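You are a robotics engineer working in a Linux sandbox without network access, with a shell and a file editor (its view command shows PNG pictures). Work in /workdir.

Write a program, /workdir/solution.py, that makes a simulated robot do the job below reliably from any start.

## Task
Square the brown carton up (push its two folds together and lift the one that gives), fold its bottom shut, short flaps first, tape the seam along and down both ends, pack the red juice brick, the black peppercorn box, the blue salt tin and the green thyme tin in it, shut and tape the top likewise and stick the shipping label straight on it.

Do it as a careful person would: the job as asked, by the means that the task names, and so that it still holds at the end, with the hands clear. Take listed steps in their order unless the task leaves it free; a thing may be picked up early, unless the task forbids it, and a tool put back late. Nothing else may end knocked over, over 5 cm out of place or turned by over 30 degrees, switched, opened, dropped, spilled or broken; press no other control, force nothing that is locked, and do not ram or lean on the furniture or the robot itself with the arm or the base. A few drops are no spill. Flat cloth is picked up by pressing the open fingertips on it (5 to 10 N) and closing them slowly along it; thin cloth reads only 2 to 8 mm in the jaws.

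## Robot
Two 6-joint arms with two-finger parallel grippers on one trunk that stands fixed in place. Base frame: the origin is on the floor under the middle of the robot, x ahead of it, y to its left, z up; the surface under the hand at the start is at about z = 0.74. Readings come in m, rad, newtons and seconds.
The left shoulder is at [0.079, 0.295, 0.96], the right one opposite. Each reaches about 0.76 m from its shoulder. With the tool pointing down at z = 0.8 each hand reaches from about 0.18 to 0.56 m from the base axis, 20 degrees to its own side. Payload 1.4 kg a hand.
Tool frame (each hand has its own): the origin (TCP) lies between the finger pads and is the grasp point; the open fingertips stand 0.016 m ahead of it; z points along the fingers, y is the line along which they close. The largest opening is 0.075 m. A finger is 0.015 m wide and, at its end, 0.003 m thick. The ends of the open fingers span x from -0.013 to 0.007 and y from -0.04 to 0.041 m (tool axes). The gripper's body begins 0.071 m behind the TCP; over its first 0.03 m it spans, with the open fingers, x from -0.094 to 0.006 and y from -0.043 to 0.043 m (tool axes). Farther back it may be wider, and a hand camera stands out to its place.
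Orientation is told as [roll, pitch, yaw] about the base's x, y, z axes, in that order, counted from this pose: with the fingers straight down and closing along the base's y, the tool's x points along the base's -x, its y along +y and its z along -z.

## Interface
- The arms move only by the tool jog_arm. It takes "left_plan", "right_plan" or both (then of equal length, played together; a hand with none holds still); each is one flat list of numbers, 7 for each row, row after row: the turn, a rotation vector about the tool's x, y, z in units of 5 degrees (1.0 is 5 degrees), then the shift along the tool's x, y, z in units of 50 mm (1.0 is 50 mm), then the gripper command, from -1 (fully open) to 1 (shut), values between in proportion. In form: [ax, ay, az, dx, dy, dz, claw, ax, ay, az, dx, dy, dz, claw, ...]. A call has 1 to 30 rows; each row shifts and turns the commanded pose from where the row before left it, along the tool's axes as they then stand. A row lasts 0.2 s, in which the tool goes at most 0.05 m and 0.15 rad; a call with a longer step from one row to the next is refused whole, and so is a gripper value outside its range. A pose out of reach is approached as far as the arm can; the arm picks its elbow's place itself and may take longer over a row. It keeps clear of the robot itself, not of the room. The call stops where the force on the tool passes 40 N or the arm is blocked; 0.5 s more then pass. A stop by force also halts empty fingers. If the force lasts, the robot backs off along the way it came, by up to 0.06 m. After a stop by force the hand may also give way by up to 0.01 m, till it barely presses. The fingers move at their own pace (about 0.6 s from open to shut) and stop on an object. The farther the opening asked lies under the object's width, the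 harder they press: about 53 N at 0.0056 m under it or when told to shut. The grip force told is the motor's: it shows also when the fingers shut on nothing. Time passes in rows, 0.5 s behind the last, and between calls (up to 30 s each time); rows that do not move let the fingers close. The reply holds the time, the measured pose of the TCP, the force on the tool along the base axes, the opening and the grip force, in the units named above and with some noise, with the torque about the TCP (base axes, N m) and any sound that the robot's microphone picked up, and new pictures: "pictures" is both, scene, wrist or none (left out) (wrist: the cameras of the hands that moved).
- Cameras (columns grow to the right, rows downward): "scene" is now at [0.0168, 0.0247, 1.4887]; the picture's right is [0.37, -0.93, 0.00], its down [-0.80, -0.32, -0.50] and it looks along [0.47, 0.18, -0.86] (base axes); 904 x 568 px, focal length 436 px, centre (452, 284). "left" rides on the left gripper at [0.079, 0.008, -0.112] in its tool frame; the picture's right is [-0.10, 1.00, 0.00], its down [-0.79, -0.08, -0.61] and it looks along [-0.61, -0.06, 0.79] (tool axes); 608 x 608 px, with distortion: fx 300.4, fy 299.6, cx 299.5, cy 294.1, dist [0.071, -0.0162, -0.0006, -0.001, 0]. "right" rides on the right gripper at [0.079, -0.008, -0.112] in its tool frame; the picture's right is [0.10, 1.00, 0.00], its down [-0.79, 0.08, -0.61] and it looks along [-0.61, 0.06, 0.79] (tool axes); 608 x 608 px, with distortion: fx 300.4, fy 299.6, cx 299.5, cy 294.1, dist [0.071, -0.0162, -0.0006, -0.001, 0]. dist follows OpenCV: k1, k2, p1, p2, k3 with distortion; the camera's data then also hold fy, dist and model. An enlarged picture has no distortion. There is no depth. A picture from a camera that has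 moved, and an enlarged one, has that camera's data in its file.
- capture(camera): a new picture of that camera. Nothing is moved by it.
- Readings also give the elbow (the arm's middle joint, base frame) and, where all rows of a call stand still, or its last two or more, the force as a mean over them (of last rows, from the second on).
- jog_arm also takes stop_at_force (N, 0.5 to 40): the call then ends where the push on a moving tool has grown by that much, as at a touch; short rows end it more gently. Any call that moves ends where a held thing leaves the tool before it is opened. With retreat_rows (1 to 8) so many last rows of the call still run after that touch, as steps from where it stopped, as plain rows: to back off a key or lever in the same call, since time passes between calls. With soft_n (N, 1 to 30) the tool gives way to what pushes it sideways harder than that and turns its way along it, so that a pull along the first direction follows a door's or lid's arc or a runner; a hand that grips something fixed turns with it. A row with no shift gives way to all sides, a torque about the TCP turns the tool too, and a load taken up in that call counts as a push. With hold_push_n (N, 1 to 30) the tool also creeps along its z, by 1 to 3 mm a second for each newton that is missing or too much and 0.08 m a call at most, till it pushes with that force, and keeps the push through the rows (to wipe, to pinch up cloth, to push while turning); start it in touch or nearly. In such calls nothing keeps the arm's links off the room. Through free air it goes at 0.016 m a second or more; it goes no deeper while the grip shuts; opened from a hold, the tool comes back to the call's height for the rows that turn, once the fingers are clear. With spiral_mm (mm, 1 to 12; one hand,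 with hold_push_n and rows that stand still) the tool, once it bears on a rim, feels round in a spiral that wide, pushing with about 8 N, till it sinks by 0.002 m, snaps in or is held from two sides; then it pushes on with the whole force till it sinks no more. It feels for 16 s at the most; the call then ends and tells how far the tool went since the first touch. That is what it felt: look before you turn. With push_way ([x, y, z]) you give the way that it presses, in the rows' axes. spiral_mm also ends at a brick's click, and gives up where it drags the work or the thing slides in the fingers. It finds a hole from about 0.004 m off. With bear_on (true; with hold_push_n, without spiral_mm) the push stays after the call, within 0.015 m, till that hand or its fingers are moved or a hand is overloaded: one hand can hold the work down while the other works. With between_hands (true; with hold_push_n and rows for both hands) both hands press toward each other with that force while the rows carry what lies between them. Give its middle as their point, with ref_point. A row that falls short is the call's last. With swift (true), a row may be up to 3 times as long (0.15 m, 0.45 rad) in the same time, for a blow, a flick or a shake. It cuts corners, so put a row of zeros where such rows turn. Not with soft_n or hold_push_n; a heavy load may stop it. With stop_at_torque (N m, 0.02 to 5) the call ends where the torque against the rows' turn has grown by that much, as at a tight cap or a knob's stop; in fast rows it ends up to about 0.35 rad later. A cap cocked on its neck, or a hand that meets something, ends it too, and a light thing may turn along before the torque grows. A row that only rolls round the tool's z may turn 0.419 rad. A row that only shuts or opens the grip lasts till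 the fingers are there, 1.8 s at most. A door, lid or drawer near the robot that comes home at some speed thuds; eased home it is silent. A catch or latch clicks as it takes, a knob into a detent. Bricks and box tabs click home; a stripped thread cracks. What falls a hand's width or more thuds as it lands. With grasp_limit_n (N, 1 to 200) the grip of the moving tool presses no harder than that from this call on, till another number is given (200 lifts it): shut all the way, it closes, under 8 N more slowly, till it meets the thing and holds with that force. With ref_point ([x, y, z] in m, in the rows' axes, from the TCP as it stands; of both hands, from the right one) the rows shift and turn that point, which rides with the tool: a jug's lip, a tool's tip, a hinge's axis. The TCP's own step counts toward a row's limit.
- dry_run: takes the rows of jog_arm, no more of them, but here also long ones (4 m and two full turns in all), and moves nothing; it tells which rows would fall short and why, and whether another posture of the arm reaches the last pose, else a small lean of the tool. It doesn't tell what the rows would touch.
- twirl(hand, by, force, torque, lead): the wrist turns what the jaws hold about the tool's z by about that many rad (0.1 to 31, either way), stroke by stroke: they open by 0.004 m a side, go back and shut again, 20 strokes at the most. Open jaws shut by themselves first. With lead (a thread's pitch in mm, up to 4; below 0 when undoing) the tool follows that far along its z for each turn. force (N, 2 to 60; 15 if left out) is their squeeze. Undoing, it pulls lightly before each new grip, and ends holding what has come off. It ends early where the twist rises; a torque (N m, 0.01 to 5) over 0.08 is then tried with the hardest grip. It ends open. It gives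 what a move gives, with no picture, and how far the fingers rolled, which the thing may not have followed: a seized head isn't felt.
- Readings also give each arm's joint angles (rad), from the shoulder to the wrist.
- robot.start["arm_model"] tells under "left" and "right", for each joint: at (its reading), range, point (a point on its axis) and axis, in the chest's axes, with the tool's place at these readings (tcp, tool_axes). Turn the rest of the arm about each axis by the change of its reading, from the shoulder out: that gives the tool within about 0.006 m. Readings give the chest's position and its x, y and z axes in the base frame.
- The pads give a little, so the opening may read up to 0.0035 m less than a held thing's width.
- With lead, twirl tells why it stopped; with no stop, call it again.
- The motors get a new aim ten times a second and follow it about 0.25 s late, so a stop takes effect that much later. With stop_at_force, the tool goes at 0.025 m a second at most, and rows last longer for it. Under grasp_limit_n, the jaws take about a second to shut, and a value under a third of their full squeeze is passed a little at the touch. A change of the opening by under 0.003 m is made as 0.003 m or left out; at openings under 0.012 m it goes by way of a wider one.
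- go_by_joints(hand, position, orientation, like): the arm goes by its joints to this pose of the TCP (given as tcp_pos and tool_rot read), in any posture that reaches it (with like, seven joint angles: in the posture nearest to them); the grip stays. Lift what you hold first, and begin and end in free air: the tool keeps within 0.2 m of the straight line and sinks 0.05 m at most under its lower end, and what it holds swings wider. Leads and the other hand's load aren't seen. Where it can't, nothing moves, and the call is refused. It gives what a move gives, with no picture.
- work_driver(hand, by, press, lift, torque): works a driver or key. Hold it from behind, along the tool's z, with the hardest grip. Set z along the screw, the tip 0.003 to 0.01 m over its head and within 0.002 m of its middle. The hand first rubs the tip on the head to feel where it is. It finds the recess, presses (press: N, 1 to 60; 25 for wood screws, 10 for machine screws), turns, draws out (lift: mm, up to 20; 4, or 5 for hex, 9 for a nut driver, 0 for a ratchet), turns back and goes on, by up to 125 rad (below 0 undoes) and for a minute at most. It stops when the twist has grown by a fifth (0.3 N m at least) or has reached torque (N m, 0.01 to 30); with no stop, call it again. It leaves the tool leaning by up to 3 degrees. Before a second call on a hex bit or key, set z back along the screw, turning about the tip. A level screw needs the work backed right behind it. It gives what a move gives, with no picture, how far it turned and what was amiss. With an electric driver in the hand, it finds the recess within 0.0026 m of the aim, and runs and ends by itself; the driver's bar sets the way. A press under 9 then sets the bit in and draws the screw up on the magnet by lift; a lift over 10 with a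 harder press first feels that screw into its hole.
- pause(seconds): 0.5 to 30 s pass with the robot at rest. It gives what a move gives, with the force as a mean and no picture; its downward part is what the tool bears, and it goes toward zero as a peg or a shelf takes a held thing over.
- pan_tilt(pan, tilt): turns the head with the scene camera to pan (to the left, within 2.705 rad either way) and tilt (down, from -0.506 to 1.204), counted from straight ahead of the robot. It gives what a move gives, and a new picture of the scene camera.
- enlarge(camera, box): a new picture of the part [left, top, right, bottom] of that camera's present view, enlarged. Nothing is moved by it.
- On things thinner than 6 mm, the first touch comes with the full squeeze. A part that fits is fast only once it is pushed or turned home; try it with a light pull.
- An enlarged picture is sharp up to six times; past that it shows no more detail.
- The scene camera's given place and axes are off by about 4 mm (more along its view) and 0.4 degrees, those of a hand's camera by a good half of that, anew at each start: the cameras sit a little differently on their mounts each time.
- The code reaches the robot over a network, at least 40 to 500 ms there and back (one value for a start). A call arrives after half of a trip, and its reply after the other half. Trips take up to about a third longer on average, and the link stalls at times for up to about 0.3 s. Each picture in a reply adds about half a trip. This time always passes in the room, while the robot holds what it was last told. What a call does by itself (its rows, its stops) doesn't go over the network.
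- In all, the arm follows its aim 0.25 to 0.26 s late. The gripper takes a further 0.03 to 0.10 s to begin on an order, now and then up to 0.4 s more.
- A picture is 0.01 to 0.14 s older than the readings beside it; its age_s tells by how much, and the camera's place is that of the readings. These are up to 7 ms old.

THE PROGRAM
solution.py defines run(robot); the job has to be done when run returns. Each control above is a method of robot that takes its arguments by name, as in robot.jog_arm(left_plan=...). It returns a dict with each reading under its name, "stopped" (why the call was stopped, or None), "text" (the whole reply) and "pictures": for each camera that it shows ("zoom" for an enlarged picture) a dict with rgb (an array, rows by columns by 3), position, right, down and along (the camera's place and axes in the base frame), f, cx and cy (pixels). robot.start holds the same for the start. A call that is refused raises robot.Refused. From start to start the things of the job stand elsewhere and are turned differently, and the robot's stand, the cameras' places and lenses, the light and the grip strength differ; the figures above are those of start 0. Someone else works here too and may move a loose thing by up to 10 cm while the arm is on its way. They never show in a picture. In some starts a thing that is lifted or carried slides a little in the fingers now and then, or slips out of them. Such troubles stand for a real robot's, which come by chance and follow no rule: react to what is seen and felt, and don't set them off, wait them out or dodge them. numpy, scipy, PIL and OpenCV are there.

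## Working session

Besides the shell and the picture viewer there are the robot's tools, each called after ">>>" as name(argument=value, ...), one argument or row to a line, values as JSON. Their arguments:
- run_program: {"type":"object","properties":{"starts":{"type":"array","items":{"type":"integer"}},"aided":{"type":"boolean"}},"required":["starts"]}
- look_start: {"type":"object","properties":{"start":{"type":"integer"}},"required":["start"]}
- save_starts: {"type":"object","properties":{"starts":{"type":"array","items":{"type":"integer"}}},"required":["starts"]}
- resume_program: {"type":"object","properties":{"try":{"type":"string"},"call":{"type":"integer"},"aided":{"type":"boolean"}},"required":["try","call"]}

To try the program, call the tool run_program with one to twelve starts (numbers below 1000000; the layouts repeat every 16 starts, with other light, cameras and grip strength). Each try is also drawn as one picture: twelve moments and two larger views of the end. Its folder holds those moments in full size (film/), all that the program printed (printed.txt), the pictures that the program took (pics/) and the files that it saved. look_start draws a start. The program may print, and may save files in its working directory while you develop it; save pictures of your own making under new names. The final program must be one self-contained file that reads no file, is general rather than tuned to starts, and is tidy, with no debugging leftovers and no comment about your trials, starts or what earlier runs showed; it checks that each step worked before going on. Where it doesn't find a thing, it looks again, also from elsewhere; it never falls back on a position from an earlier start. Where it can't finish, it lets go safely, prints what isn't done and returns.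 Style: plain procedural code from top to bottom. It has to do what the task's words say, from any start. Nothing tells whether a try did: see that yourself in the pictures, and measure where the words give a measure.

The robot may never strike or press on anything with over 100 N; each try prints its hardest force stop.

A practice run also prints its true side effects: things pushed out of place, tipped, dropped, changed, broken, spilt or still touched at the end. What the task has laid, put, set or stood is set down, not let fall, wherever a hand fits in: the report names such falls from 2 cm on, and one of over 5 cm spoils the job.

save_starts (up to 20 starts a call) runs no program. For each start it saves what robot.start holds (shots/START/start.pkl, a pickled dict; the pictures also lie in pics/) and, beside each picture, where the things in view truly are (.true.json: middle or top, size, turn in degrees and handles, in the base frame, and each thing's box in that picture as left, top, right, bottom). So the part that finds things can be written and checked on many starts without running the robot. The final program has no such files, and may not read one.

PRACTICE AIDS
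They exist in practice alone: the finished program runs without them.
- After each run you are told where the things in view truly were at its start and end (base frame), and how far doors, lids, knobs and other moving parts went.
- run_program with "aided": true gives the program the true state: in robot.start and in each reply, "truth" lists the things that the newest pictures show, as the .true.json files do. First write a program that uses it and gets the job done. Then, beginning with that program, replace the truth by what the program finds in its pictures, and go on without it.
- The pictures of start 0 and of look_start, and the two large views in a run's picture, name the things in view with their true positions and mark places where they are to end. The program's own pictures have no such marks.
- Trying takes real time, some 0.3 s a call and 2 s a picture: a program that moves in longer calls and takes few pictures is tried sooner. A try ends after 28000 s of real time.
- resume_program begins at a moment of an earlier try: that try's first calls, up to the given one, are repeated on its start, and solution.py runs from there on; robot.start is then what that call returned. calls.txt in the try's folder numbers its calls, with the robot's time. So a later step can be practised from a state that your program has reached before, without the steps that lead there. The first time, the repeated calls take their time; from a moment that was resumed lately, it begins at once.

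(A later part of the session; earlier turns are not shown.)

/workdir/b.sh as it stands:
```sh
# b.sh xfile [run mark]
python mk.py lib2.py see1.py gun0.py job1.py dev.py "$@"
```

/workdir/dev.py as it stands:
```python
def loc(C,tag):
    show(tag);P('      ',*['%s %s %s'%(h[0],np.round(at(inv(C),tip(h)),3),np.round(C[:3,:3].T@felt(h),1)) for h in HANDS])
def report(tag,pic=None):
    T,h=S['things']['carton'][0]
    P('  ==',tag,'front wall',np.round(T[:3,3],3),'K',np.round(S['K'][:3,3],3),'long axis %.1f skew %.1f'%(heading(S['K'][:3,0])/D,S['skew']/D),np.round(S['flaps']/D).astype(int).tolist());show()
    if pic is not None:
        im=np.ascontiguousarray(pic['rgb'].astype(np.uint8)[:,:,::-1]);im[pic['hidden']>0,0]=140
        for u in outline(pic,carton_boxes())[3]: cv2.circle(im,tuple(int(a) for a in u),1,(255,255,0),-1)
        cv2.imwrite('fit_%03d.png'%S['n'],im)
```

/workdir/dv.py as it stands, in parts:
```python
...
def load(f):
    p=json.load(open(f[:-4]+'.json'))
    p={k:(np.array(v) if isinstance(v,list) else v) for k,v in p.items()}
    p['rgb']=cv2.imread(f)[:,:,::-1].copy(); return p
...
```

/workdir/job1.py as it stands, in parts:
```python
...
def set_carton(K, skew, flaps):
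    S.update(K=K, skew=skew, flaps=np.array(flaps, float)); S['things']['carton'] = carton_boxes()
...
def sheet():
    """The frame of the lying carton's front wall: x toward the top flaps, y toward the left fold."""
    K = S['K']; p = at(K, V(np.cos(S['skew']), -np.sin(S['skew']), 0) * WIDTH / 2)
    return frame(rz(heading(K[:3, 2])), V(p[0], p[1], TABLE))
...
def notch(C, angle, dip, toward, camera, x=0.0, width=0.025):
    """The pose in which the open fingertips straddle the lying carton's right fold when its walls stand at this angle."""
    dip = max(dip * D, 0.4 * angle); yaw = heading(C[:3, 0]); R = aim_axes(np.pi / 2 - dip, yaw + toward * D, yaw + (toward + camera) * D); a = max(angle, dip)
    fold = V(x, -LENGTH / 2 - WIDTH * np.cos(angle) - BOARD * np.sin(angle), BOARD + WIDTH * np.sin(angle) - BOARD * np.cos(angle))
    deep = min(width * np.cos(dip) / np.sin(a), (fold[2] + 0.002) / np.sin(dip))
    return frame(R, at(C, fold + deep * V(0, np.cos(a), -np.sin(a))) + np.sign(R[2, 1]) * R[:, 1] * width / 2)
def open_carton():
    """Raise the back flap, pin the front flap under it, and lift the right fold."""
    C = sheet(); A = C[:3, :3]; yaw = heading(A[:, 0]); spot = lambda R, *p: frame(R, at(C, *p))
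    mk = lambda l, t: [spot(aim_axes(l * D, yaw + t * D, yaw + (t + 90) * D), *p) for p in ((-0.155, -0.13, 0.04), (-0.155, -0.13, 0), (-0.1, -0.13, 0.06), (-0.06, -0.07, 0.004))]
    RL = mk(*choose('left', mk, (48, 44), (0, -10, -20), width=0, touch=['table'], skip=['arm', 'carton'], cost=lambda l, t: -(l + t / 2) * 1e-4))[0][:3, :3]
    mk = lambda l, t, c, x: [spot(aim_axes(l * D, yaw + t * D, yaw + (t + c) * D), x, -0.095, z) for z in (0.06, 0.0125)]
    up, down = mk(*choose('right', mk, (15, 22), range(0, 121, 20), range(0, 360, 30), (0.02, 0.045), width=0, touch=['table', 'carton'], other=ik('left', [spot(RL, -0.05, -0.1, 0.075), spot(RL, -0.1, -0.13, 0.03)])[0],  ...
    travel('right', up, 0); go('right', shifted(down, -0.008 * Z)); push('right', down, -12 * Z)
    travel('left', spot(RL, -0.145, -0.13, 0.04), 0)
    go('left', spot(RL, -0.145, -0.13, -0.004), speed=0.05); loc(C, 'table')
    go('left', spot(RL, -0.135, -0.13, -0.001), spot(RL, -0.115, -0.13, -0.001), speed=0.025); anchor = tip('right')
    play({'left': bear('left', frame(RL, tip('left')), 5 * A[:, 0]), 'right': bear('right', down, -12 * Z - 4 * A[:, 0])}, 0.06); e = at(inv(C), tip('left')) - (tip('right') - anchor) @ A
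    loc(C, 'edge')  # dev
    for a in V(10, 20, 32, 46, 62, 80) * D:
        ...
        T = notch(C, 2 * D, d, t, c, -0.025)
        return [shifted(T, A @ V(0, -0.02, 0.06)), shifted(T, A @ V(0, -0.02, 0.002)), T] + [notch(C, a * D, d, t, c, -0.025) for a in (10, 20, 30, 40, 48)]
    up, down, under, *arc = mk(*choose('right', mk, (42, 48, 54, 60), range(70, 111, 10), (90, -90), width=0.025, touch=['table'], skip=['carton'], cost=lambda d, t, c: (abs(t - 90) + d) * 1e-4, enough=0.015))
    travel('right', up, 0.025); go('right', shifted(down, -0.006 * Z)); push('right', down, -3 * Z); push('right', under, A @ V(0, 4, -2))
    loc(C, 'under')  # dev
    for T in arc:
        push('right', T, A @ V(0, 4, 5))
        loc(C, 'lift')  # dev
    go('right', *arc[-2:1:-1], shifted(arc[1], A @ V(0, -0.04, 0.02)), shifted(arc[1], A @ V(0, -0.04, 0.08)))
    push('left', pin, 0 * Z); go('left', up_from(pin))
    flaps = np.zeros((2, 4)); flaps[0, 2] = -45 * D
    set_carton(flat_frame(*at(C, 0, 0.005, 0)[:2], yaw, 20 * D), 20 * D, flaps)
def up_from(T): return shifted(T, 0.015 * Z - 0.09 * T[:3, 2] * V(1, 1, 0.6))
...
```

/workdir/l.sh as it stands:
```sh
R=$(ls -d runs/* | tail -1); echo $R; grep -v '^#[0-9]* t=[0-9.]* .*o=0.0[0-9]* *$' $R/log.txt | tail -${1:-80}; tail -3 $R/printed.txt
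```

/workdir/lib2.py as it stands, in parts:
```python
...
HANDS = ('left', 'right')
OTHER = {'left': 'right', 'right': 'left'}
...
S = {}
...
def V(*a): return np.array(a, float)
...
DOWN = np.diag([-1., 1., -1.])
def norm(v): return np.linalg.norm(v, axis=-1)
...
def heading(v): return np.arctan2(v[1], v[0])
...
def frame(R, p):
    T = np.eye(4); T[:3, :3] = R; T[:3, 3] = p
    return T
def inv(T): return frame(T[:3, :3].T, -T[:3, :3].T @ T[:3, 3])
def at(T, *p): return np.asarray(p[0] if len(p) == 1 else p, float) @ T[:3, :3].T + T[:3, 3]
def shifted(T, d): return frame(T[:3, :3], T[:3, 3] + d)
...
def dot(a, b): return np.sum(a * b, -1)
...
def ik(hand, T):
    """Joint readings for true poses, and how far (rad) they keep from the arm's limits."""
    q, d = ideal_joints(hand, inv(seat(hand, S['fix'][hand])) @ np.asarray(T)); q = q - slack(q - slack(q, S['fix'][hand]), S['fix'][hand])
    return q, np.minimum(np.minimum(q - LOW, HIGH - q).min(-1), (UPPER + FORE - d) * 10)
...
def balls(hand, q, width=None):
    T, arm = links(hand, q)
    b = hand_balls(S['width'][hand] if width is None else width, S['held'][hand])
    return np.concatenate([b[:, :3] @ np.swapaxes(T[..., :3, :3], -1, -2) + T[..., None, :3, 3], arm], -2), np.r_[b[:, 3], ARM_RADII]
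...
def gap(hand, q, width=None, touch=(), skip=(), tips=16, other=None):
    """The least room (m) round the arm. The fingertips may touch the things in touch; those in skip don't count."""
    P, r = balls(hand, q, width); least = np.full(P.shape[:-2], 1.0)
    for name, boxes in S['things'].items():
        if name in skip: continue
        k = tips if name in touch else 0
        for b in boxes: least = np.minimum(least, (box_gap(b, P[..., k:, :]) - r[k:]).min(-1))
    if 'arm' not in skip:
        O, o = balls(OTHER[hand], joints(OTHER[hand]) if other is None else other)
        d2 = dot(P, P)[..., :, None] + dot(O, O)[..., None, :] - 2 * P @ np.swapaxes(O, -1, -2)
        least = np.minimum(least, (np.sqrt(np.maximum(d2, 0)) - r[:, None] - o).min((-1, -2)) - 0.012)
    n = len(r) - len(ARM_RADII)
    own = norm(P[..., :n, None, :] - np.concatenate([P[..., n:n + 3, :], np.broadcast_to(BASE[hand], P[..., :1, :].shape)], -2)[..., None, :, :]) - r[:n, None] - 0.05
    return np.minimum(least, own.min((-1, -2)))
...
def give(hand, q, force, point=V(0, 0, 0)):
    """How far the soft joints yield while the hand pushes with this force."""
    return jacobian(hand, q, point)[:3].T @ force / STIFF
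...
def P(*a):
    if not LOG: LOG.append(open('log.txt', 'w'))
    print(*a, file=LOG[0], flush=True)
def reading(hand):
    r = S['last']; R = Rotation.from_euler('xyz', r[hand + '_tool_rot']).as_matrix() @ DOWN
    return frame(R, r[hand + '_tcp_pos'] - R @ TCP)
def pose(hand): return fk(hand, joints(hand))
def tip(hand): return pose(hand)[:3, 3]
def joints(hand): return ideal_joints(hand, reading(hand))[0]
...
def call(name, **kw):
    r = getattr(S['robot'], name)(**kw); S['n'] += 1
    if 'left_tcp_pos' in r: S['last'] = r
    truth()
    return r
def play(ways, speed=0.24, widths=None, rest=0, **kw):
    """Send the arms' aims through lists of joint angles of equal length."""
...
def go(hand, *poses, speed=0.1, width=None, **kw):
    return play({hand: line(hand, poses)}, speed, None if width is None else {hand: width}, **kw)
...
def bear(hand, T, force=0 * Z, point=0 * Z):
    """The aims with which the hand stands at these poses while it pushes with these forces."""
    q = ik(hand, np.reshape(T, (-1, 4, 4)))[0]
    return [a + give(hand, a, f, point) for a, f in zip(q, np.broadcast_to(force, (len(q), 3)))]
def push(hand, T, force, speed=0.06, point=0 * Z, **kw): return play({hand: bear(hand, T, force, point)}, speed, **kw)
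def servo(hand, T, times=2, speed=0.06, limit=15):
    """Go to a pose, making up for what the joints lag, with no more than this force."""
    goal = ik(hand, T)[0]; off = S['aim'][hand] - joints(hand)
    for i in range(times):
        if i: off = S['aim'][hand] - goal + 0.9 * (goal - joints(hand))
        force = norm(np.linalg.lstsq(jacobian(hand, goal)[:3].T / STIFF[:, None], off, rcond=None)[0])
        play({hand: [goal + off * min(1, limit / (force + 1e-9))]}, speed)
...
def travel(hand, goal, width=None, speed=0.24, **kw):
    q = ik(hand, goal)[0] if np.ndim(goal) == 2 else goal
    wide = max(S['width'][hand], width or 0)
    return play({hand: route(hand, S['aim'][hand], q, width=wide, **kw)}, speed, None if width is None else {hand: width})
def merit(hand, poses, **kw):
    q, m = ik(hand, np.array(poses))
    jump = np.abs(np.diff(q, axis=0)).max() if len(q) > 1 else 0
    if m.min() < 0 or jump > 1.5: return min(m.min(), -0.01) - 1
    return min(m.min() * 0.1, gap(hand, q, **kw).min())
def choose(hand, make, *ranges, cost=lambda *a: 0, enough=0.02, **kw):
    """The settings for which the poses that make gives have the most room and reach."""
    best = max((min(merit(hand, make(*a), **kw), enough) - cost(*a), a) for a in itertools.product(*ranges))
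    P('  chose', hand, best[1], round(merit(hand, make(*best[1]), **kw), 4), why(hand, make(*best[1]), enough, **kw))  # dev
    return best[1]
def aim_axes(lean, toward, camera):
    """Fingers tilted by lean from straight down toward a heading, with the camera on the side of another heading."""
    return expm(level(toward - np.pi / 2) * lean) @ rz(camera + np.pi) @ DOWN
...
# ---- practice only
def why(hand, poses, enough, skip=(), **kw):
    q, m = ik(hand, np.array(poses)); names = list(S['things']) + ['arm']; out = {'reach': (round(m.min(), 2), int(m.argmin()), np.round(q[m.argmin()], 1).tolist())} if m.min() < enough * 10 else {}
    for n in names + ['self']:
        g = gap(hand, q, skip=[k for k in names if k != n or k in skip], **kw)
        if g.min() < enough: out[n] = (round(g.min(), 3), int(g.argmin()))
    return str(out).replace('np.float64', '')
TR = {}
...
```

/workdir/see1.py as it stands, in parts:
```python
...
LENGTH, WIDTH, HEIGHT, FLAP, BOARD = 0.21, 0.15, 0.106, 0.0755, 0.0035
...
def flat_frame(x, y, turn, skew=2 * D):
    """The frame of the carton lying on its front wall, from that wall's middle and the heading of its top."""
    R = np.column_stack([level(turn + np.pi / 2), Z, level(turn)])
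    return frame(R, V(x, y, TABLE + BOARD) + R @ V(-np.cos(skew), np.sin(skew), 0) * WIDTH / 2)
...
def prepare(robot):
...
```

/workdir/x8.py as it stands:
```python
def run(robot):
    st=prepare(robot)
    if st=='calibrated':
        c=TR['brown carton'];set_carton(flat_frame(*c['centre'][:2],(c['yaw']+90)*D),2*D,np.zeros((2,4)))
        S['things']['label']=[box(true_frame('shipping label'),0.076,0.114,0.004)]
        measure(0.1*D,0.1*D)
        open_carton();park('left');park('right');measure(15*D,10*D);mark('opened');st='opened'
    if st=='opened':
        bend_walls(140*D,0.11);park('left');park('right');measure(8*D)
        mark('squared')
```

>>> run_program(
  starts=[6],
  aided=true,
)

```text
start 6: the program ran to its end; ended at 38 s after 152 calls; force stops 0; side effects: none; picture: runs/030_start6/film.png
truly, at the start (base frame, m): brown carton middle [0.505, 0.1, 0.742], turned -90.0 degrees; red juice brick middle [0.398, 0.269, 0.758], turned 2.0 degrees; brown carton inside top [0.458, 0.1, 0.818], turned -90.0 degrees; black peppercorn box middle [0.41, 0.37, 0.755], turned 0.0 degrees; blue salt tin middle [0.594, 0.443, 0.76], turned -133.0 degrees; green thyme tin middle [0.488, 0.39, 0.759], turned -179.0 degrees; shipping label middle [0.65, 0.3, 0.815], turned -90.0 degrees; brown carton back bottom flap middle [0.414, -0.05, 0.751], turned to 0.0 degrees (shut 90.0, open 0.0); brown carton front bottom flap middle [0.414, 0.1, 0.742], turned to 0.0 degrees (shut 90.0, open 0.0); brown carton left bottom flap middle [0.418, 0.13, 0.748], turned to 0.0 degrees (shut 90.0, open 0.0); brown carton right bottom flap middle [0.418, -0.08, 0.744], turned to -0.0 degrees (shut 90.0, open 0.0); brown carton back wall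 middle [0.505, -0.05, 0.751], turned to 178.0 degrees (shut 90.0, open 0.0); brown carton left wall middle [0.505, 0.13, 0.748], turned to 2.0 degrees (shut 90.0, open 0.0); brown carton back top flap middle [0.596, -0.05, 0.751], turned to 0.0 degrees (shut 90.0, open 0.0); brown carton left top flap middle [0.592, 0.13, 0.748], turned to 0.0 degrees (shut 90.0, open 0.0); brown carton front top flap middle [0.596, 0.1, 0.742], turned to 0.0 degrees (shut 90.0, open 0.0)
truly, at the end (base frame, m): brown carton middle [0.505, 0.1, 0.742], turned -90.0 degrees; red juice brick middle [0.398, 0.269, 0.758], turned 2.0 degrees; brown carton inside top [0.458, 0.1, 0.818], turned -90.0 degrees; black peppercorn box middle [0.41, 0.37, 0.755], turned 0.0 degrees; blue salt tin middle [0.594, 0.443, 0.76], turned -133.0 degrees; green thyme tin middle [0.488, 0.39, 0.759], turned -179.0 degrees; shipping label middle [0.65, 0.3, 0.815], turned -90.0 degrees; purple shallot pot middle [0.4, -0.47, 0.76], turned 90.0 degrees; green chives pot middle [0.4, -0.545, 0.76], turned 90.0 degrees; blue thyme pot middle [0.475, -0.47, 0.76], turned 90.0 degrees
truly, parts that move: brown carton back bottom flap turns from 90 (shut) to 0 (open) degrees: 0 at the start, 0 to 0 on the way, 0 at the end; brown carton front bottom flap turns from 90 (shut) to 0 (open) degrees: 0 at the start, 0 to 0 on the way, 0 at the end; brown carton left bottom flap turns from 90 (shut) to 0 (open) degrees: 0 at the start, 0 to 0 on the way, 0 at the end; brown carton right bottom flap turns from 90 (shut) to 0 (open) degrees: -0 at the start, -0 to -0 on the way, -0 at the end; brown carton back wall turns from 90 (shut) to 0 (open) degrees: 178 at the start, 178 to 178 on the way, 178 at the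 end; brown carton left wall turns from 90 (shut) to 0 (open) degrees: 2 at the start, 2 to 2 on the way, 2 at the end; brown carton back top flap turns from 90 (shut) to 0 (open) degrees: 0 at the start, 0 to 0 on the way, 0 at the end; brown carton left top flap turns from 90 (shut) to 0 (open) degrees: 0 at the start, 0 to 0 on the way, 0 at the end
```

```bash
cd /workdir && sh l.sh 6 | cut -c1-630
```

```text
runs/030_start6
145 left hand would fall short: row 4 (row 4: the arm would meet the other arm; short by 0.095 m and 0.0 rad; another posture of the arm reaches the last pose)
146 left hand would fall short: row 4 (row 4: the arm would meet the other arm; short by 0.173 m and 0.0 rad; another posture of the arm reaches the last pose)
147 left hand would fall short: row 4 (row 4: the arm would meet the other arm; short by 0.197 m and 0.0 rad; another posture of the arm reaches the last pose)
148 every row is in reach
149 every row is in reach
150 every row is in reach
```

```bash
cd /workdir && cat > t7.py <<'E'
exec(open('lib2.py').read())
S['held']={h:None for h in HANDS};S['width']={h:0 for h in HANDS}
out=pickle.load(open('runs/030_start6/meet.pkl','rb'));res=[]
names=['fing']*24+['wrist','wrist2','cam','c1','c2','c3']+['palm']*9+['up1','up2','elbow','f0','f1','f2','f3','f4','m1','m2']
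for ql,qr,t in out:
    m=re.search(r'left hand would fall short: row 4 \(row 4: the arm would meet the other arm; short by ([\d.]+)',t)
    if not m:
        res.append((None,t[:100]));continue
    u=(0.36-float(m[1]))/0.01;q=np.array([np.interp(u,np.arange(37),c) for c in ql.T])
    A,a=balls('left',q);B,b=balls('right',qr);d=norm(A[:,None]-B)-a[:,None]-b;i,j=np.unravel_index(d.argmin(),d.shape)
    res.append((round(d.min(),3),names[i],names[j]))
ok=sorted(r for r in res if r[0] is not None);print(len(ok));print(' '.join('%.3f:%s-%s'%r for r in ok))
import collections;print(collections.Counter(r[1][:80] for r in res if r[0] is None).most_common(5))
E
python t7.py
```

```text
106
-0.030:palm-cam -0.028:palm-palm -0.025:cam-palm -0.025:palm-palm -0.025:palm-palm -0.025:wrist2-cam -0.024:cam-m1 -0.024:cam-m1 -0.023:palm-palm -0.022:cam-m1 -0.022:m1-cam -0.021:fing-cam -0.020:palm-cam -0.020:palm-cam -0.020:palm-palm -0.020:palm-palm -0.019:fing-palm -0.018:fing-palm -0.018:palm-fing -0.018:palm-palm -0.017:fing-fing -0.017:fing-palm -0.017:palm-palm -0.016:palm-fing -0.016:palm-fing -0.016:wrist2-cam -0.015:m1-cam -0.015:palm-palm -0.014:m1-c2 -0.014:m1-m1 -0.014:m2-cam -0.013:cam-m1 -0.013:fing-fing -0.013:m1-cam -0.013:m1-m1 -0.012:m1-m1 -0.012:m1-m1 -0.012:m1-m1 -0.012:palm-fing -0.011:palm-fing -0.010:cam-m1 -0.010:m1-cam -0.010:m1-m1 -0.010:m1-palm -0.010:m1-palm -0.010:palm-m1 -0.009:m1-m1 -0.008:m1-m1 -0.008:m1-m1 -0.008:m1-m1 -0.008:m1-m1 -0.008:palm-m1 -0.007:cam-m1 -0.007:fing-palm -0.007:m1-m1 -0.007:m1-m1 -0.007:m1-m1 -0.007:m1-m1 -0.006:m1-c2 -0.006:m1-m1 -0.005:fing-cam -0.005:m1-m1 -0.005:m1-m1 -0.005:m1-m1 -0.005:m1-m1 -0.005:palm-m1 -0.004:m1-m1 -0.004:palm-m1 -0.003:m1-c3 -0.003:m1-wrist2 -0.003:m2-cam -0.002:m1-m1 -0.002:m1-m1 -0.002:m1-palm -0.002:palm-m1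 -0.001:wrist-m1 -0.000:m1-m1 -0.000:m1-m1 0.000:m1-m2 0.001:fing-palm 0.001:m1-m1 0.001:m1-m1 0.001:m1-m1 0.001:m1-m1 0.001:m1-wrist 0.001:m2-m1 0.001:palm-m1 0.002:palm-fing 0.002:palm-m1 0.002:palm-m1 0.002:palm-palm 0.002:wrist-m1 0.003:wrist-m1 0.004:wrist2-m1 0.005:fing-palm 0.005:m1-cam 0.005:m1-f3 0.006:f4-m1 0.006:m1-fing 0.006:m1-m1 0.009:wrist-m1 0.010:m1-palm 0.011:m1-f4 0.011:wrist-m1 0.014:m2-m1 0.014:palm-fing
[('every row is in reach', 44)]
```

```bash
cd /workdir
python - <<'E'
s=open('job1.py').read()
i=s.index("    mk = lambda l, t, c, x: [spot(");j=s.index("    go('right', *arc[-2:1:-1]")
s=s[:i]+"""    mk = lambda l, t, c: [spot(aim_axes(l * D, yaw + t * D, yaw + (t + c) * D), -0.015, -0.09, z) for z in (0.06, 0.0125)]
    up, down = mk(*choose('right', mk, (15, 22), range(0, 121, 20), range(0, 360, 30), width=0, touch=['table', 'carton'], other=ik('left', [spot(RL, -0.08, -0.13, 0.065), spot(RL, -0.06, -0.07, 0.01)])[0], cost=lambda l, t, c: l * 1e-4, enough=0.04))
    travel('right', up, 0); go('right', shifted(down, -0.008 * Z)); push('right', down, -12 * Z)
    travel('left', spot(RL, -0.145, -0.13, 0.04), 0)
    go('left', spot(RL, -0.145, -0.13, -0.004), speed=0.05); loc(C, 'table')
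    go('left', spot(RL, -0.135, -0.13, -0.001), spot(RL, -0.118, -0.13, -0.001), speed=0.025); anchor = tip('right')
    play({'left': bear('left', frame(RL, tip('left')), 4 * A[:, 0]), 'right': bear('right', down, -14 * Z - 3 * A[:, 0])}, 0.06); e = at(inv(C), tip('left')) - (tip('right') - anchor) @ A
    loc(C, 'edge')  # dev
    moved = lambda: (tip('right') - anchor) * V(1, 1, 0)
    for a in V(10, 20, 30, 42, 55) * D:
        servo('left', shifted(spot(RL, e[0] + FLAP * (1 - np.cos(a)) + 0.003, -0.13, e[2] + FLAP * np.sin(a) + 0.003), moved()), limit=9)
        loc(C, 'flap')  # dev
    for p in ((-0.098, -0.1, 0.036), (-0.08, -0.07, 0.016), (-0.064, -0.07, 0.003)): servo('left', shifted(spot(RL, *p), moved()), limit=7)
    pin = frame(RL, tip('left')); push('left', pin, -8 * Z); push('left', pin, -16 * Z); C = shifted(C, moved()); go('right', shifted(pose('right'), 0.05 * Z))
    loc(C, 'pinned')  # dev
    low = -np.sign(RL[2, 1]) * Y
    def wedge(w): push('left', shifted(pin, -RL @ low * w / 2), -16 * Z, point=low * w / 2, widths={'left': w})
    for w in (0.02, 0.04, 0.06): wedge(w)
    loc(C, 'wedged')  # dev
    def mk(d, t, c):
        arc = [notch(C, a * D, d, t, c, -0.02) for a in (10, 20, 30, 40, 50)]
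        return [shifted(arc[0], A @ V(0, -0.03, 0.06)), shifted(arc[0], A @ V(0, -0.03, 0.003))] + arc
    up, down, *arc = mk(*choose('right', mk, (42, 48, 54, 60), range(70, 111, 10), (90, -90), width=0.025, touch=['table'], skip=['carton'], cost=lambda d, t, c: (abs(t - 90) + d) * 1e-4, enough=0.015))
    travel('right', up, 0.025); go('right', down, arc[0], speed=0.05)
    loc(C, 'under')  # dev
    for T in arc[1:]:
        push('right', T, A @ V(0, 5, 4))
        loc(C, 'lift')  # dev
    wedge(0)
"""+s[j:]
s=s.replace("go('right', *arc[-2:1:-1], shifted(arc[1], A @ V(0, -0.04, 0.02)), shifted(arc[1], A @ V(0, -0.04, 0.08)))","go('right', arc[-2], arc[-3], shifted(arc[-3], A @ V(0, -0.045, 0)), shifted(arc[-3], A @ V(0, -0.06, 0.05)))")
s=s.replace("flaps[0, 2] = -45 * D","flaps[0, 2] = -30 * D").replace("at(C, 0, 0.005, 0)","at(C, 0.012, 0.005, 0)")
open('job1.py','w').write(s)
s=open('lib2.py').read()
s=s.replace(".min((-1, -2)) - 0.012)",".min((-1, -2)) - 0.005)")
open('lib2.py','w').write(s)
E
sh b.sh x8.py 019 calibrated && python mock.py 6 | tail -3; grep -E "chose|UNREACH" log.txt
```

```text
runs/019_start6 call 61
  chose left (44, 0) 0.0238 {}
  chose right (22, 100, 30) 0.0164 {'reach': ((0.29), 0, [0.4, 1.1, 0.9, 1.0, 0.4, 1.3]), 'table': ((0.038), 1), 'carton': ((0.026), 1), 'arm': ((0.016), 1)}
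UNREACHABLE right [1.4403 1.5571 0.703  0.7873 1.0318 2.123 ] -0.06395031327752143
  chose right (60, 100, 90) 0.008 {'red tape gun': ((0.008), 1)}
  chose left (48, -75, -90) 0.0239 {}
  chose right (48, 90, 90) 0.0149 {'red tape gun': ((0.015), 1)}
```

>>> resume_program(
  try="runs/019_start6",
  call=61,
  aided=true,
)

```text
start 6: the program crashed; ended at 120 s after 16 calls; force stops 0; side effects: kit carton back is still touched; kit carton back bottom is still touched; picture: runs/031_start6/film.png
truly, at the start (base frame, m): brown carton middle [0.505, 0.1, 0.742], turned -90.0 degrees; red juice brick middle [0.398, 0.269, 0.758], turned 2.0 degrees; brown carton inside top [0.458, 0.1, 0.818], turned -90.0 degrees; black peppercorn box middle [0.41, 0.37, 0.755], turned 0.0 degrees; blue salt tin middle [0.594, 0.443, 0.76], turned -133.0 degrees; green thyme tin middle [0.488, 0.39, 0.759], turned -179.0 degrees; shipping label middle [0.65, 0.3, 0.815], turned -90.0 degrees; brown carton back bottom flap middle [0.414, -0.05, 0.751], turned to 0.0 degrees (shut 90.0, open 0.0); brown carton front bottom flap middle [0.414, 0.1, 0.742], turned to 0.0 degrees (shut 90.0, open 0.0); brown carton left bottom flap middle [0.418, 0.13, 0.748], turned to 0.0 degrees (shut 90.0, open 0.0); brown carton right bottom flap middle [0.418, -0.08, 0.744], turned to -0.0 degrees (shut 90.0, open 0.0); brown carton back wall middle [0.505, -0.05, 0.751], turned to 178.0 degrees (shut 90.0, open 0.0); brown carton left wall middle [0.505, 0.13, 0.748], turned to 2.0 degrees (shut 90.0, open 0.0); brown carton back top flap middle [0.596, -0.05, 0.751], turned to 0.0 degrees (shut 90.0, open 0.0); brown carton left top flap middle [0.592, 0.13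, 0.748], turned to 0.0 degrees (shut 90.0, open 0.0); brown carton front top flap middle [0.596, 0.1, 0.742], turned to 0.0 degrees (shut 90.0, open 0.0)
truly, at the end (base frame, m): brown carton middle [0.505, 0.1, 0.742], turned -90.0 degrees; red juice brick middle [0.398, 0.269, 0.758], turned 2.0 degrees; brown carton inside top [0.458, 0.1, 0.819], turned -90.0 degrees; black peppercorn box middle [0.41, 0.37, 0.755], turned 0.0 degrees; blue salt tin middle [0.594, 0.443, 0.76], turned -133.0 degrees; green thyme tin middle [0.488, 0.39, 0.759], turned -179.0 degrees; shipping label middle [0.65, 0.3, 0.815], turned -90.0 degrees; brown carton back bottom flap middle [0.422, -0.05, 0.774], turned to -37.4 degrees (shut 90.0, open 0.0); brown carton back wall middle [0.505, -0.05, 0.751], turned to 178.0 degrees (shut 90.0, open 0.0); brown carton back top flap middle [0.597, -0.05, 0.751], turned to 0.0 degrees (shut 90.0, open 0.0); brown carton front bottom flap middle [0.414, 0.1, 0.742], turned to 0.0 degrees (shut 90.0, open 0.0); brown carton left wall middle [0.505, 0.13, 0.748], turned to 2.0 degrees (shut 90.0, open 0.0); brown carton front top flap middle [0.596, 0.1, 0.742], turned to 0.0 degrees (shut 90.0, open 0.0); brown carton left bottom flap middle [0.418, 0.13, 0.748], turned to 0.0 degrees (shut 90.0, open 0.0); brown carton left top flap middle [0.592, 0.13, 0.748], turned to 0.0 degrees (shut 90.0, open 0.0); red tape gun middle [0.554, -0.281, 0.769], turned 10.0 degrees
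truly, parts that move: brown carton back bottom flap turns from 90 (shut) to 0 (open) degrees: 0 at the start, -37.4 to 0.5 on the way, -37.4 at the end; brown carton front bottom flap turns from 90 (shut) to 0 (open) degrees: 0 at the start, 0 to 0 on the way, 0 at the end; brown carton left bottom flap turns from 90 (shut) to 0 (open) degrees: 0 at the start, 0 to 0 on the way, 0 at the end; brown carton right bottom flap turns from 90 (shut) to 0 (open) degrees: -0 at the start, -0 to -0 on the way, -0 at the end; brown carton back wall turns from 90 (shut) to 0 (open) degrees: 178 at the start, 178 to 178 on the way, 178 at the end; brown carton left wall turns from 90 (shut) to 0 (open) degrees: 2 at the start, 2 to 2 on the way, 2 at the end; brown carton back top flap turns from 90 (shut) to 0 (open) degrees: 0 at the start, 0 to 0 on the way, 0 at the end; brown carton left top flap turns from 90 (shut) to 0 (open) degrees: 0 at the start, 0 to 0 on the way, 0 at the end
Traceback (most recent call last):
  File "solution.py", line 589, in run
    open_carton();park('left');park('right');measure(15*D,10*D);mark('opened');st='opened'
    ~~~~~~~~~~~^^
  File "solution.py", line 519, in open_carton
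    servo('left', shifted(spot(RL, e[0] + FLAP * (1 - np.cos(a)) + 0.003, -0.13, e[2] + FLAP * np.sin(a) + 0.003), moved()), limit=9)
    ~~~~~^^^^^^^^^^^^^^^^^^^^^^^^^^^^^^^^^^^^^^^^^^^^^^^^^^^^^^^^^^^^^^^^^^^^^^^^^^^^^^^^^^^^^^^^^^^^^^^^^^^^^^^^^^^^^^^^^^^^^^^^^^^^
  File "solution.py", line 209, in servo
    play({hand: [goal + off * min(1, limit / (force + 1e-9))]}, speed)
    ~~~~^^^^^^^^^^^^^^^^^^^^^^^^^^^^^^^^^^^^^^^^^^^^^^^^^^^^^^^^^^^^^^
  File "solution.py", line 184, in play
    raise Failed(r['stopped'] or 'out of reach')
<run_path>.Failed: out of reach
```

```bash
cd /workdir && sh l.sh 90 | cut -c1-230
```

```text
runs/031_start6
  == measured 0.78 front wall [0.506 0.099 0.742] K [0.506 0.024 0.746] long axis 89.8 skew 2.2 [[0, 0, 0, 0], [0, 0, 0, 0]]
   T  ([0.505, 0.1, 0.742], -90.0, 0) 
  chose left (44, 0) 0.0238 {}
  chose right (22, 100, 30) 0.0164 {'reach': ((0.3), 0, [0.4, 1.1, 0.9, 1.0, 0.4, 1.3]), 'table': ((0.038), 1), 'carton': ((0.025), 1), 'arm': ((0.016), 1)}
   T table ([0.505, 0.1, 0.742], -90.0, 0) 
       l [-0.145 -0.129 -0.   ] [ 2.  -0.3 -1. ] r [-0.011 -0.091  0.011] [ -0.5   0.3 -11.6]
   T edge ([0.505, 0.1, 0.742], -90.0, 0) 
       l [-0.124 -0.13   0.001] [ 4.5 -0.3 -0.2] r [-0.014 -0.091  0.01 ] [ -3.1   0.3 -13.3]
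   T flap ([0.505, 0.1, 0.742], -90.0, 0) bbf:-8
       l [-0.123 -0.13   0.013] [2.3 0.6 3.1] r [-0.014 -0.091  0.01 ] [ -3.1   0.2 -13.4]
   T flap ([0.505, 0.1, 0.742], -90.0, 0) bbf:-19
       l [-0.12  -0.13   0.027] [2.2 1.6 5.8] r [-0.014 -0.091  0.01 ] [ -3.1   0.2 -13.4]
   T flap ([0.505, 0.1, 0.742], -90.0, 0) bbf:-33
       l [-0.112 -0.13   0.044] [4.1 1.6 4.7] r [-0.014 -0.091  0.01 ] [ -3.1   0.2 -13.3]
#77 t=120.2 l p=[ 0.3971 -0.0304  0.7885] F=[3.5 2.1 4.8] o=0.0000 left hand out of reach, approached as far as the arm can: row 2 (row 2: the arm would meet the other arm; short by 0.007 m and 0.0 rad)
!! None
   ft [-6.0, -1.4, -5.9] [-0.6, -1.0, 13.2]
  File "solution.py", line 184, in play
    raise Failed(r['stopped'] or 'out of reach')
<run_path>.Failed: out of reach
```

```bash
cd /workdir && python - <<'E'
s=open('lib2.py').read()
s=s.replace("""        O, o = balls(OTHER[hand], joints(OTHER[hand]) if other is None else other)
        d2 = dot(P, P)[..., :, None] + dot(O, O)[..., None, :] - 2 * P @ np.swapaxes(O, -1, -2)
""","""        O, o = balls(OTHER[hand], np.reshape([joints(OTHER[hand]), S['aim'][OTHER[hand]]] if other is None else other, (-1, 6))); O, o = O.reshape(-1, 3), np.tile(o, len(O))
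        d2 = dot(P, P)[..., None] + dot(O, O) - 2 * P @ O.T
""")
s=s.replace("""def merit(hand, poses, **kw):""","""def merit(hand, poses, force=None, **kw):""").replace("""    return min(m.min() * 0.1, gap(hand, q, **kw).min())
""","""    room = gap(hand, q, **kw).min()
    if force is not None: room = min(room, gap(hand, q[-1] + give(hand, q[-1], force), **dict(kw, skip=list(S['things']))))
    return min(m.min() * 0.1, room)
""").replace("def why(hand, poses, enough, skip=(), **kw):","def why(hand, poses, enough, skip=(), force=None, **kw):")
open('lib2.py','w').write(s)
s=open('job1.py').read()
s=s.replace("""choose('right', mk, (15, 22), range(0, 121, 20), range(0, 360, 30), width=0, touch=['table', 'carton'], other=ik('left', [spot(RL, -0.08, -0.13, 0.065), spot(RL, -0.06, -0.07, 0.01)])[0], cost=lambda l, t, c: l * 1e-4, enough=0.04))""",
"""choose('right', mk, (10, 22), range(0, 360, 30), range(0, 360, 30), width=0, touch=['table', 'carton'], force=-14 * Z - 3 * A[:, 0], other=bear('left', [spot(RL, -0.09, -0.13, 0.065), spot(RL, -0.06, -0.07, 0.01)], 6 * A[:, 0]), cost=lambda l, t, c: l * 1e-4, enough=0.04))""")
s=s.replace("-0.015, -0.09, z) for z in (0.06, 0.0125)]","-0.012, -0.09, z) for z in (0.05, 0.0125)]")
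open('job1.py','w').write(s)
E
cat > x9.py <<'E'
def run(robot):
    prepare(robot)
    T=frame(DOWN,V(0.5,0.3,0.95));travel('left',T);P(reading('left')[:3,3])
    r=call('jog_arm',left_plan=[0,0,0,-1,0,0,-1]*4);P(reading('left')[:3,3],r['text'][:200])
    r=call('jog_arm',left_plan=[0,0,0,1,0,0,-1]*4);P(reading('left')[:3,3],r['text'][:200])
    r=call('jog_arm',left_plan=[0,0,0,-1,0,0,-1]*8+[0,0,0,1,0,0,-1]*8);P(reading('left')[:3,3],r['text'][:200])
E
sh b.sh x9.py 019 calibrated
```

```text
runs/019_start6 call 61
```

>>> resume_program(
  try="runs/019_start6",
  call=61,
  aided=true,
)

```text
start 6: the program ran to its end; ended at 102 s after 4 calls; force stops 0; side effects: none; picture: runs/032_start6/film.png
truly, at the start (base frame, m): brown carton middle [0.505, 0.1, 0.742], turned -90.0 degrees; red juice brick middle [0.398, 0.269, 0.758], turned 2.0 degrees; brown carton inside top [0.458, 0.1, 0.818], turned -90.0 degrees; black peppercorn box middle [0.41, 0.37, 0.755], turned 0.0 degrees; blue salt tin middle [0.594, 0.443, 0.76], turned -133.0 degrees; green thyme tin middle [0.488, 0.39, 0.759], turned -179.0 degrees; shipping label middle [0.65, 0.3, 0.815], turned -90.0 degrees; brown carton back bottom flap middle [0.414, -0.05, 0.751], turned to 0.0 degrees (shut 90.0, open 0.0); brown carton front bottom flap middle [0.414, 0.1, 0.742], turned to 0.0 degrees (shut 90.0, open 0.0); brown carton left bottom flap middle [0.418, 0.13, 0.748], turned to 0.0 degrees (shut 90.0, open 0.0); brown carton right bottom flap middle [0.418, -0.08, 0.744], turned to -0.0 degrees (shut 90.0, open 0.0); brown carton back wall middle [0.505, -0.05, 0.751], turned to 178.0 degrees (shut 90.0, open 0.0); brown carton left wall middle [0.505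, 0.13, 0.748], turned to 2.0 degrees (shut 90.0, open 0.0); brown carton back top flap middle [0.596, -0.05, 0.751], turned to 0.0 degrees (shut 90.0, open 0.0); brown carton left top flap middle [0.592, 0.13, 0.748], turned to 0.0 degrees (shut 90.0, open 0.0); brown carton front top flap middle [0.596, 0.1, 0.742], turned to 0.0 degrees (shut 90.0, open 0.0)
truly, at the end (base frame, m): brown carton middle [0.505, 0.1, 0.742], turned -90.0 degrees; red juice brick middle [0.398, 0.269, 0.758], turned 2.0 degrees; brown carton inside top [0.458, 0.1, 0.818], turned -90.0 degrees; black peppercorn box middle [0.41, 0.37, 0.755], turned 0.0 degrees; blue salt tin middle [0.594, 0.443, 0.76], turned -133.0 degrees; green thyme tin middle [0.488, 0.39, 0.759], turned -179.0 degrees; shipping label middle [0.65, 0.3, 0.815], turned -90.0 degrees; label feeder middle [0.676, 0.3, 0.777], turned -90.0 degrees; brown carton left wall middle [0.505, 0.13, 0.748], turned to 2.0 degrees (shut 90.0, open 0.0); brown carton left top flap middle [0.592, 0.13, 0.748], turned to 0.0 degrees (shut 90.0, open 0.0); brown carton front top flap middle [0.596, 0.1, 0.742], turned to 0.0 degrees (shut 90.0, open 0.0); brown carton left bottom flap middle [0.418, 0.13, 0.748], turned to 0.0 degrees (shut 90.0, open 0.0); brown carton front bottom flap middle [0.414, 0.1, 0.742], turned to 0.0 degrees (shut 90.0, open 0.0); brown carton back wall middle [0.505, -0.05, 0.751], turned to 178.0 degrees (shut 90.0, open 0.0); brown carton back top flap middle [0.596, -0.05, 0.751], turned to 0.0 degrees (shut 90.0, open 0.0); brown carton back bottom flap middle [0.414, -0.05, 0.751], turned to 0.0 degrees (shut 90.0, open 0.0)
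truly, parts that move: brown carton back bottom flap turns from 90 (shut) to 0 (open) degrees: 0 at the start, 0 to 0 on the way, 0 at the end; brown carton front bottom flap turns from 90 (shut) to 0 (open) degrees: 0 at the start, 0 to 0 on the way, 0 at the end; brown carton left bottom flap turns from 90 (shut) to 0 (open) degrees: 0 at the start, 0 to 0 on the way, 0 at the end; brown carton right bottom flap turns from 90 (shut) to 0 (open) degrees: -0 at the start, -0 to -0 on the way, -0 at the end; brown carton back wall turns from 90 (shut) to 0 (open) degrees: 178 at the start, 178 to 178 on the way, 178 at the end; brown carton left wall turns from 90 (shut) to 0 (open) degrees: 2 at the start, 2 to 2 on the way, 2 at the end; brown carton back top flap turns from 90 (shut) to 0 (open) degrees: 0 at the start, 0 to 0 on the way, 0 at the end; brown carton left top flap turns from 90 (shut) to 0 (open) degrees: 0 at the start, 0 to 0 on the way, 0 at the end
```

```bash
cd /workdir && sh l.sh 20 | cut -c1-230; sh b.sh x8.py 019 calibrated && python mock.py 6 | tail -3; grep -E "chose|UNREACH" log.txt
```

```text
runs/032_start6
left_moment: [-0.02, 0.09, -0.04]
left_opening: 0.0751
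left_finger_force: 0.1
left_joi
[0.3399 0.293  0.8698] t: 100.1
left_tcp_pos: [0.3383, 0.2931, 0.8857]
left_tool_rot: [-0.011, -0.099, 0.035]
left_ft_force: [3.7, 0.4, 0.6]
left_moment: [-0.01, 0.05, -0.05]
left_opening: 0.0751
left_finger_force: 0.0
left
[0.5339 0.2963 0.8865] t: 101.9
left_tcp_pos: [0.5329, 0.2964, 0.9025]
left_tool_rot: [-0.007, -0.065, 0.042]
left_ft_force: [6.4, -0.1, 1.9]
left_moment: [0.01, 0.05, -0.01]
left_opening: 0.0751
left_finger_force: 0.0
left
runs/019_start6 call 61
  chose left (44, 0) 0.0238 {}
  chose right (10, 120, 330) -0.0142 {'reach': ((0.01), 1, [0.5, 1.1, 0.9, 1.0, 0.2, 2.0]), 'carton': ((0.036), 1), 'arm': ((-0.008), 1)}
UNREACHABLE right [1.4537 1.521  0.65   1.2387 0.9947 2.5433] -0.484266468270953
  chose right (60, 100, 90) 0.008 {'red tape gun': ((0.008), 1)}
  chose left (48, -75, -90) 0.0239 {}
  chose right (54, 90, 90) 0.0207 {}
```

```bash
cd /workdir && python - <<'E'
s=open('job1.py').read()
s=s.replace("choose('right', mk, (10, 22), range(0, 360, 30), range(0, 360, 30), width=0","choose('right', mk, (20, 30, 38), range(60, 141, 15), (-20, 0, 20, 160, 180, 200), width=0").replace("cost=lambda l, t, c: l * 1e-4, enough=0.04","cost=lambda l, t, c: l * 1e-4, enough=0.025")
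open('job1.py','w').write(s)
E
sh b.sh x8.py 019 calibrated && python mock.py 6 | tail -3; grep -E "chose|UNREACH" log.txt
```

```text
runs/019_start6 call 61
  chose left (44, 0) 0.0238 {}
  chose right (38, 105, -20) -0.0082 {'reach': ((0.04), 1, [0.3, 1.1, 1.2, 0.7, 0.7, 2.0]), 'table': ((0.014), 1), 'carton': ((0.002), 1), 'arm': ((0.002), 0)}
UNREACHABLE right [ 1.3479  1.4124  1.1579  0.2037  1.0947 -3.1288] -1.0698225586587724
  chose right (60, 90, 90) 0.008 {'red tape gun': ((0.008), 1)}
  chose left (48, -75, -90) 0.0226 {}
  chose right (48, 90, 90) 0.0183 {}
```

```bash
cd /workdir && cat > x9.py <<'E'
def run(robot):
    prepare(robot)
    c=TR['brown carton'];set_carton(flat_frame(*c['centre'][:2],(c['yaw']+90)*D),2*D,np.zeros((2,4)))
    C = sheet(); A = C[:3, :3]; yaw = heading(A[:, 0]); spot = lambda R, *p: frame(R, at(C, *p))
    for cam in (90,-90):
      RL=aim_axes(44*D,yaw,yaw+cam*D)
      P(cam,ik('left',spot(RL,-0.145,-0.13,0)),gap('left',ik('left',spot(RL,-0.145,-0.13,0))[0],0,skip=['table','carton','arm']))
      for x,y in ((-0.012,-0.09),(-0.012,-0.14),(-0.012,-0.18),(0.01,-0.14)):
        mk = lambda l, t, c: [spot(aim_axes(l * D, yaw + t * D, yaw + (t + c) * D), x, y, z) for z in (0.05, 0.0125)]
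        P(x,y)
        choose('right', mk, (0,15,30), range(0, 360, 30), range(0,360,30), width=0, touch=['table', 'carton'], force=-14 * Z - 3 * A[:, 0], other=bear('left', [spot(RL, -0.09, -0.13, 0.065), spot(RL, -0.06, -0.07, 0.01)], 6 * A[:, 0]),enough=0.05)
E
sh b.sh x9.py 019 calibrated && python mock.py 6 | tail -3; cut -c1-200 log.txt
```

```text
runs/019_start6 call 61
90 (array([-1.1132,  0.8699,  1.7902,  0.1276,  0.6606,  0.5597]), np.float64(0.8744124518030972)) 0.03715793003208861
-0.012 -0.09
  chose right (15, 120, 330) -0.0085 {'reach': ((0.05), 1, [0.4, 1.2, 0.9, 1.0, 0.3, 2.0]), 'table': ((0.044), 1), 'carton': ((0.032), 1), 'arm': ((-0.006), 1)}
-0.012 -0.14
  chose right (30, 120, 330) 0.0123 {'reach': ((0.25), 1, [0.3, 1.2, 1.0, 1.1, 0.6, 1.8]), 'table': ((0.03), 1), 'red tape gun': ((0.049), 1), 'carton': ((0.018), 1), 'arm': ((0.032), 0)}
-0.012 -0.18
  chose right (30, 90, 120) 0.0385 {'carton': ((0.043), 1), 'arm': ((0.038), 1)}
0.01 -0.14
  chose right (30, 90, 150) 0.0142 {'reach': ((0.34), 0, [0.4, 1.0, 1.0, 0.9, 0.5, -0.6]), 'arm': ((0.024), 1)}
-90 (array([-0.999 ,  0.7031,  2.2027, -0.1944,  0.6129, -2.4521]), np.float64(-0.3931151273951392)) 0.031186140928552132
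-0.012 -0.09
  chose right (30, 90, 120) -0.0023 {'reach': ((0.28), 0, [0.5, 1.1, 0.9, 0.9, 0.5, -0.0]), 'carton': ((0.043), 1), 'arm': ((-0.002), 1)}
-0.012 -0.14
  chose right (30, 90, 120) 0.0207 {'reach': ((0.45), 0, [0.4, 1.0, 1.1, 0.8, 0.5, -0.1]), 'carton': ((0.043), 1), 'arm': ((0.021), 1)}
-0.012 -0.18
  chose right (30, 90, 120) 0.0429 {'carton': ((0.043), 1)}
0.01 -0.14
  chose right (30, 90, 150) 0.0258 {'reach': ((0.34), 0, [0.4, 1.0, 1.0, 0.9, 0.5, -0.6]), 'arm': ((0.026), 1)}
```

```bash
cd /workdir && python - <<'E'
s=open('job1.py').read()
s=s.replace("choose('right', mk, (20, 30, 38), range(60, 141, 15), (-20, 0, 20, 160, 180, 200), width=0","choose('right', mk, (15, 30), range(60, 121, 30), range(0, 360, 30), width=0").replace("-0.012, -0.09, z) for z in (0.05, 0.0125)]","-0.012, -0.165, z) for z in (0.05, 0.011)]")
open('job1.py','w').write(s)
E
sh b.sh x8.py 019 calibrated && python mock.py 6 | tail -3; grep -E "chose|UNREACH" log.txt
```

```text
runs/019_start6 call 61
  chose left (44, 0) 0.0238 {}
  chose right (30, 90, 120) 0.0276 {}
  chose right (60, 90, 90) 0.008 {'red tape gun': ((0.008), 1)}
  chose left (48, -75, -90) 0.0239 {}
  chose right (48, 90, 90) 0.0183 {}
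```

>>> resume_program(
  try="runs/019_start6",
  call=61,
  aided=true,
)

```text
start 6: the program crashed; ended at 171 s after 48 calls; force stops 1, the hardest at 40 N; side effects: kc label is still touched; picture: runs/033_start6/film.png
truly, at the start (base frame, m): brown carton middle [0.505, 0.1, 0.742], turned -90.0 degrees; red juice brick middle [0.398, 0.269, 0.758], turned 2.0 degrees; brown carton inside top [0.458, 0.1, 0.818], turned -90.0 degrees; black peppercorn box middle [0.41, 0.37, 0.755], turned 0.0 degrees; blue salt tin middle [0.594, 0.443, 0.76], turned -133.0 degrees; green thyme tin middle [0.488, 0.39, 0.759], turned -179.0 degrees; shipping label middle [0.65, 0.3, 0.815], turned -90.0 degrees; brown carton back bottom flap middle [0.414, -0.05, 0.751], turned to 0.0 degrees (shut 90.0, open 0.0); brown carton front bottom flap middle [0.414, 0.1, 0.742], turned to 0.0 degrees (shut 90.0, open 0.0); brown carton left bottom flap middle [0.418, 0.13, 0.748], turned to 0.0 degrees (shut 90.0, open 0.0); brown carton right bottom flap middle [0.418, -0.08, 0.744], turned to -0.0 degrees (shut 90.0, open 0.0); brown carton back wall middle [0.505, -0.05, 0.751], turned to 178.0 degrees (shut 90.0, open 0.0); brown carton left wall middle [0.505, 0.13, 0.748], turned to 2.0 degrees (shut 90.0, open 0.0); brown carton back top flap middle [0.596, -0.05, 0.751], turned to 0.0 degrees (shut 90.0, open 0.0); brown carton left top flap middle [0.592, 0.13, 0.748], turned to 0.0 degrees (shut 90.0, open 0.0); brown carton front top flap middle [0.596, 0.1, 0.742], turned to 0.0 degrees (shut 90.0, open 0.0)
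truly, at the end (base frame, m): brown carton middle [0.529, 0.115, 0.742], turned -92.0 degrees; red juice brick middle [0.398, 0.269, 0.758], turned 2.0 degrees; brown carton inside top [0.482, 0.117, 0.819], turned -92.0 degrees; black peppercorn box middle [0.41, 0.37, 0.755], turned 0.0 degrees; blue salt tin middle [0.594, 0.443, 0.76], turned -133.0 degrees; green thyme tin middle [0.488, 0.39, 0.759], turned -179.0 degrees; shipping label middle [0.65, 0.3, 0.815], turned -90.0 degrees; brown carton left wall middle [0.531, 0.149, 0.766], turned to 16.0 degrees (shut 90.0, open 0.0); brown carton left bottom flap middle [0.443, 0.152, 0.766], turned to 0.0 degrees (shut 90.0, open 0.0); brown carton left top flap middle [0.618, 0.145, 0.766], turned to 0.0 degrees (shut 90.0, open 0.0); label feeder middle [0.676, 0.3, 0.777], turned -90.0 degrees; brown carton front bottom flap middle [0.438, 0.119, 0.742], turned to -0.0 degrees (shut 90.0, open 0.0); brown carton front top flap middle [0.621, 0.112, 0.742], turned to 0.7 degrees (shut 90.0, open 0.0); brown carton back wall middle [0.524, -0.029, 0.787], turned to 164.0 degrees (shut 90.0, open 0.0); brown carton back bottom flap middle [0.442, -0.025, 0.812], turned to -41.4 degrees (shut 90.0, open 0.0); brown carton back top flap middle [0.615, -0.032, 0.787], turned to 0.0 degrees (shut 90.0, open 0.0)
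truly, parts that move: brown carton back bottom flap turns from 90 (shut) to 0 (open) degrees: 0 at the start, -77.3 to 0.4 on the way, -41.4 at the end; brown carton front bottom flap turns from 90 (shut) to 0 (open) degrees: 0 at the start, -1.7 to 0.6 on the way, -0 at the end; brown carton left bottom flap turns from 90 (shut) to 0 (open) degrees: 0 at the start, 0 to 0 on the way, 0 at the end; brown carton right bottom flap turns from 90 (shut) to 0 (open) degrees: -0 at the start, -0 to -0 on the way, -0 at the end; brown carton back wall turns from 90 (shut) to 0 (open) degrees: 178 at the start, 129.3 to 178 on the way, 164 at the end; brown carton left wall turns from 90 (shut) to 0 (open) degrees: 2 at the start, 2 to 50.7 on the way, 16 at the end; brown carton back top flap turns from 90 (shut) to 0 (open) degrees: 0 at the start, 0 to 0 on the way, 0 at the end; brown carton left top flap turns from 90 (shut) to 0 (open) degrees: 0 at the start, 0 to 0 on the way, 0 at the end
Traceback (most recent call last):
  File "solution.py", line 593, in run
    bend_walls(140*D,0.11);park('left');park('right');measure(8*D)
    ~~~~~~~~~~^^^^^^^^^^^^
  File "solution.py", line 555, in bend_walls
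    travel('left', up, 0); go('left', shifted(down, -0.006 * Z)); push('left', stop[0], -3 * Z)
                                                                  ~~~~^^^^^^^^^^^^^^^^^^^^^^^^^
  File "solution.py", line 202, in push
    def push(hand, T, force, speed=0.06, point=0 * Z, **kw): return play({hand: bear(hand, T, force, point)}, speed, **kw)
                                                                    ~~~~^^^^^^^^^^^^^^^^^^^^^^^^^^^^^^^^^^^^^^^^^^^^^^^^^^
  File "solution.py", line 184, in play
    raise Failed(r['stopped'] or 'out of reach')
<run_path>.Failed: stopped in row 2 (left hand): the force on the tool passed its limit at 40 N (the readings are from after the stop); the commanded pose is now the measured one
```

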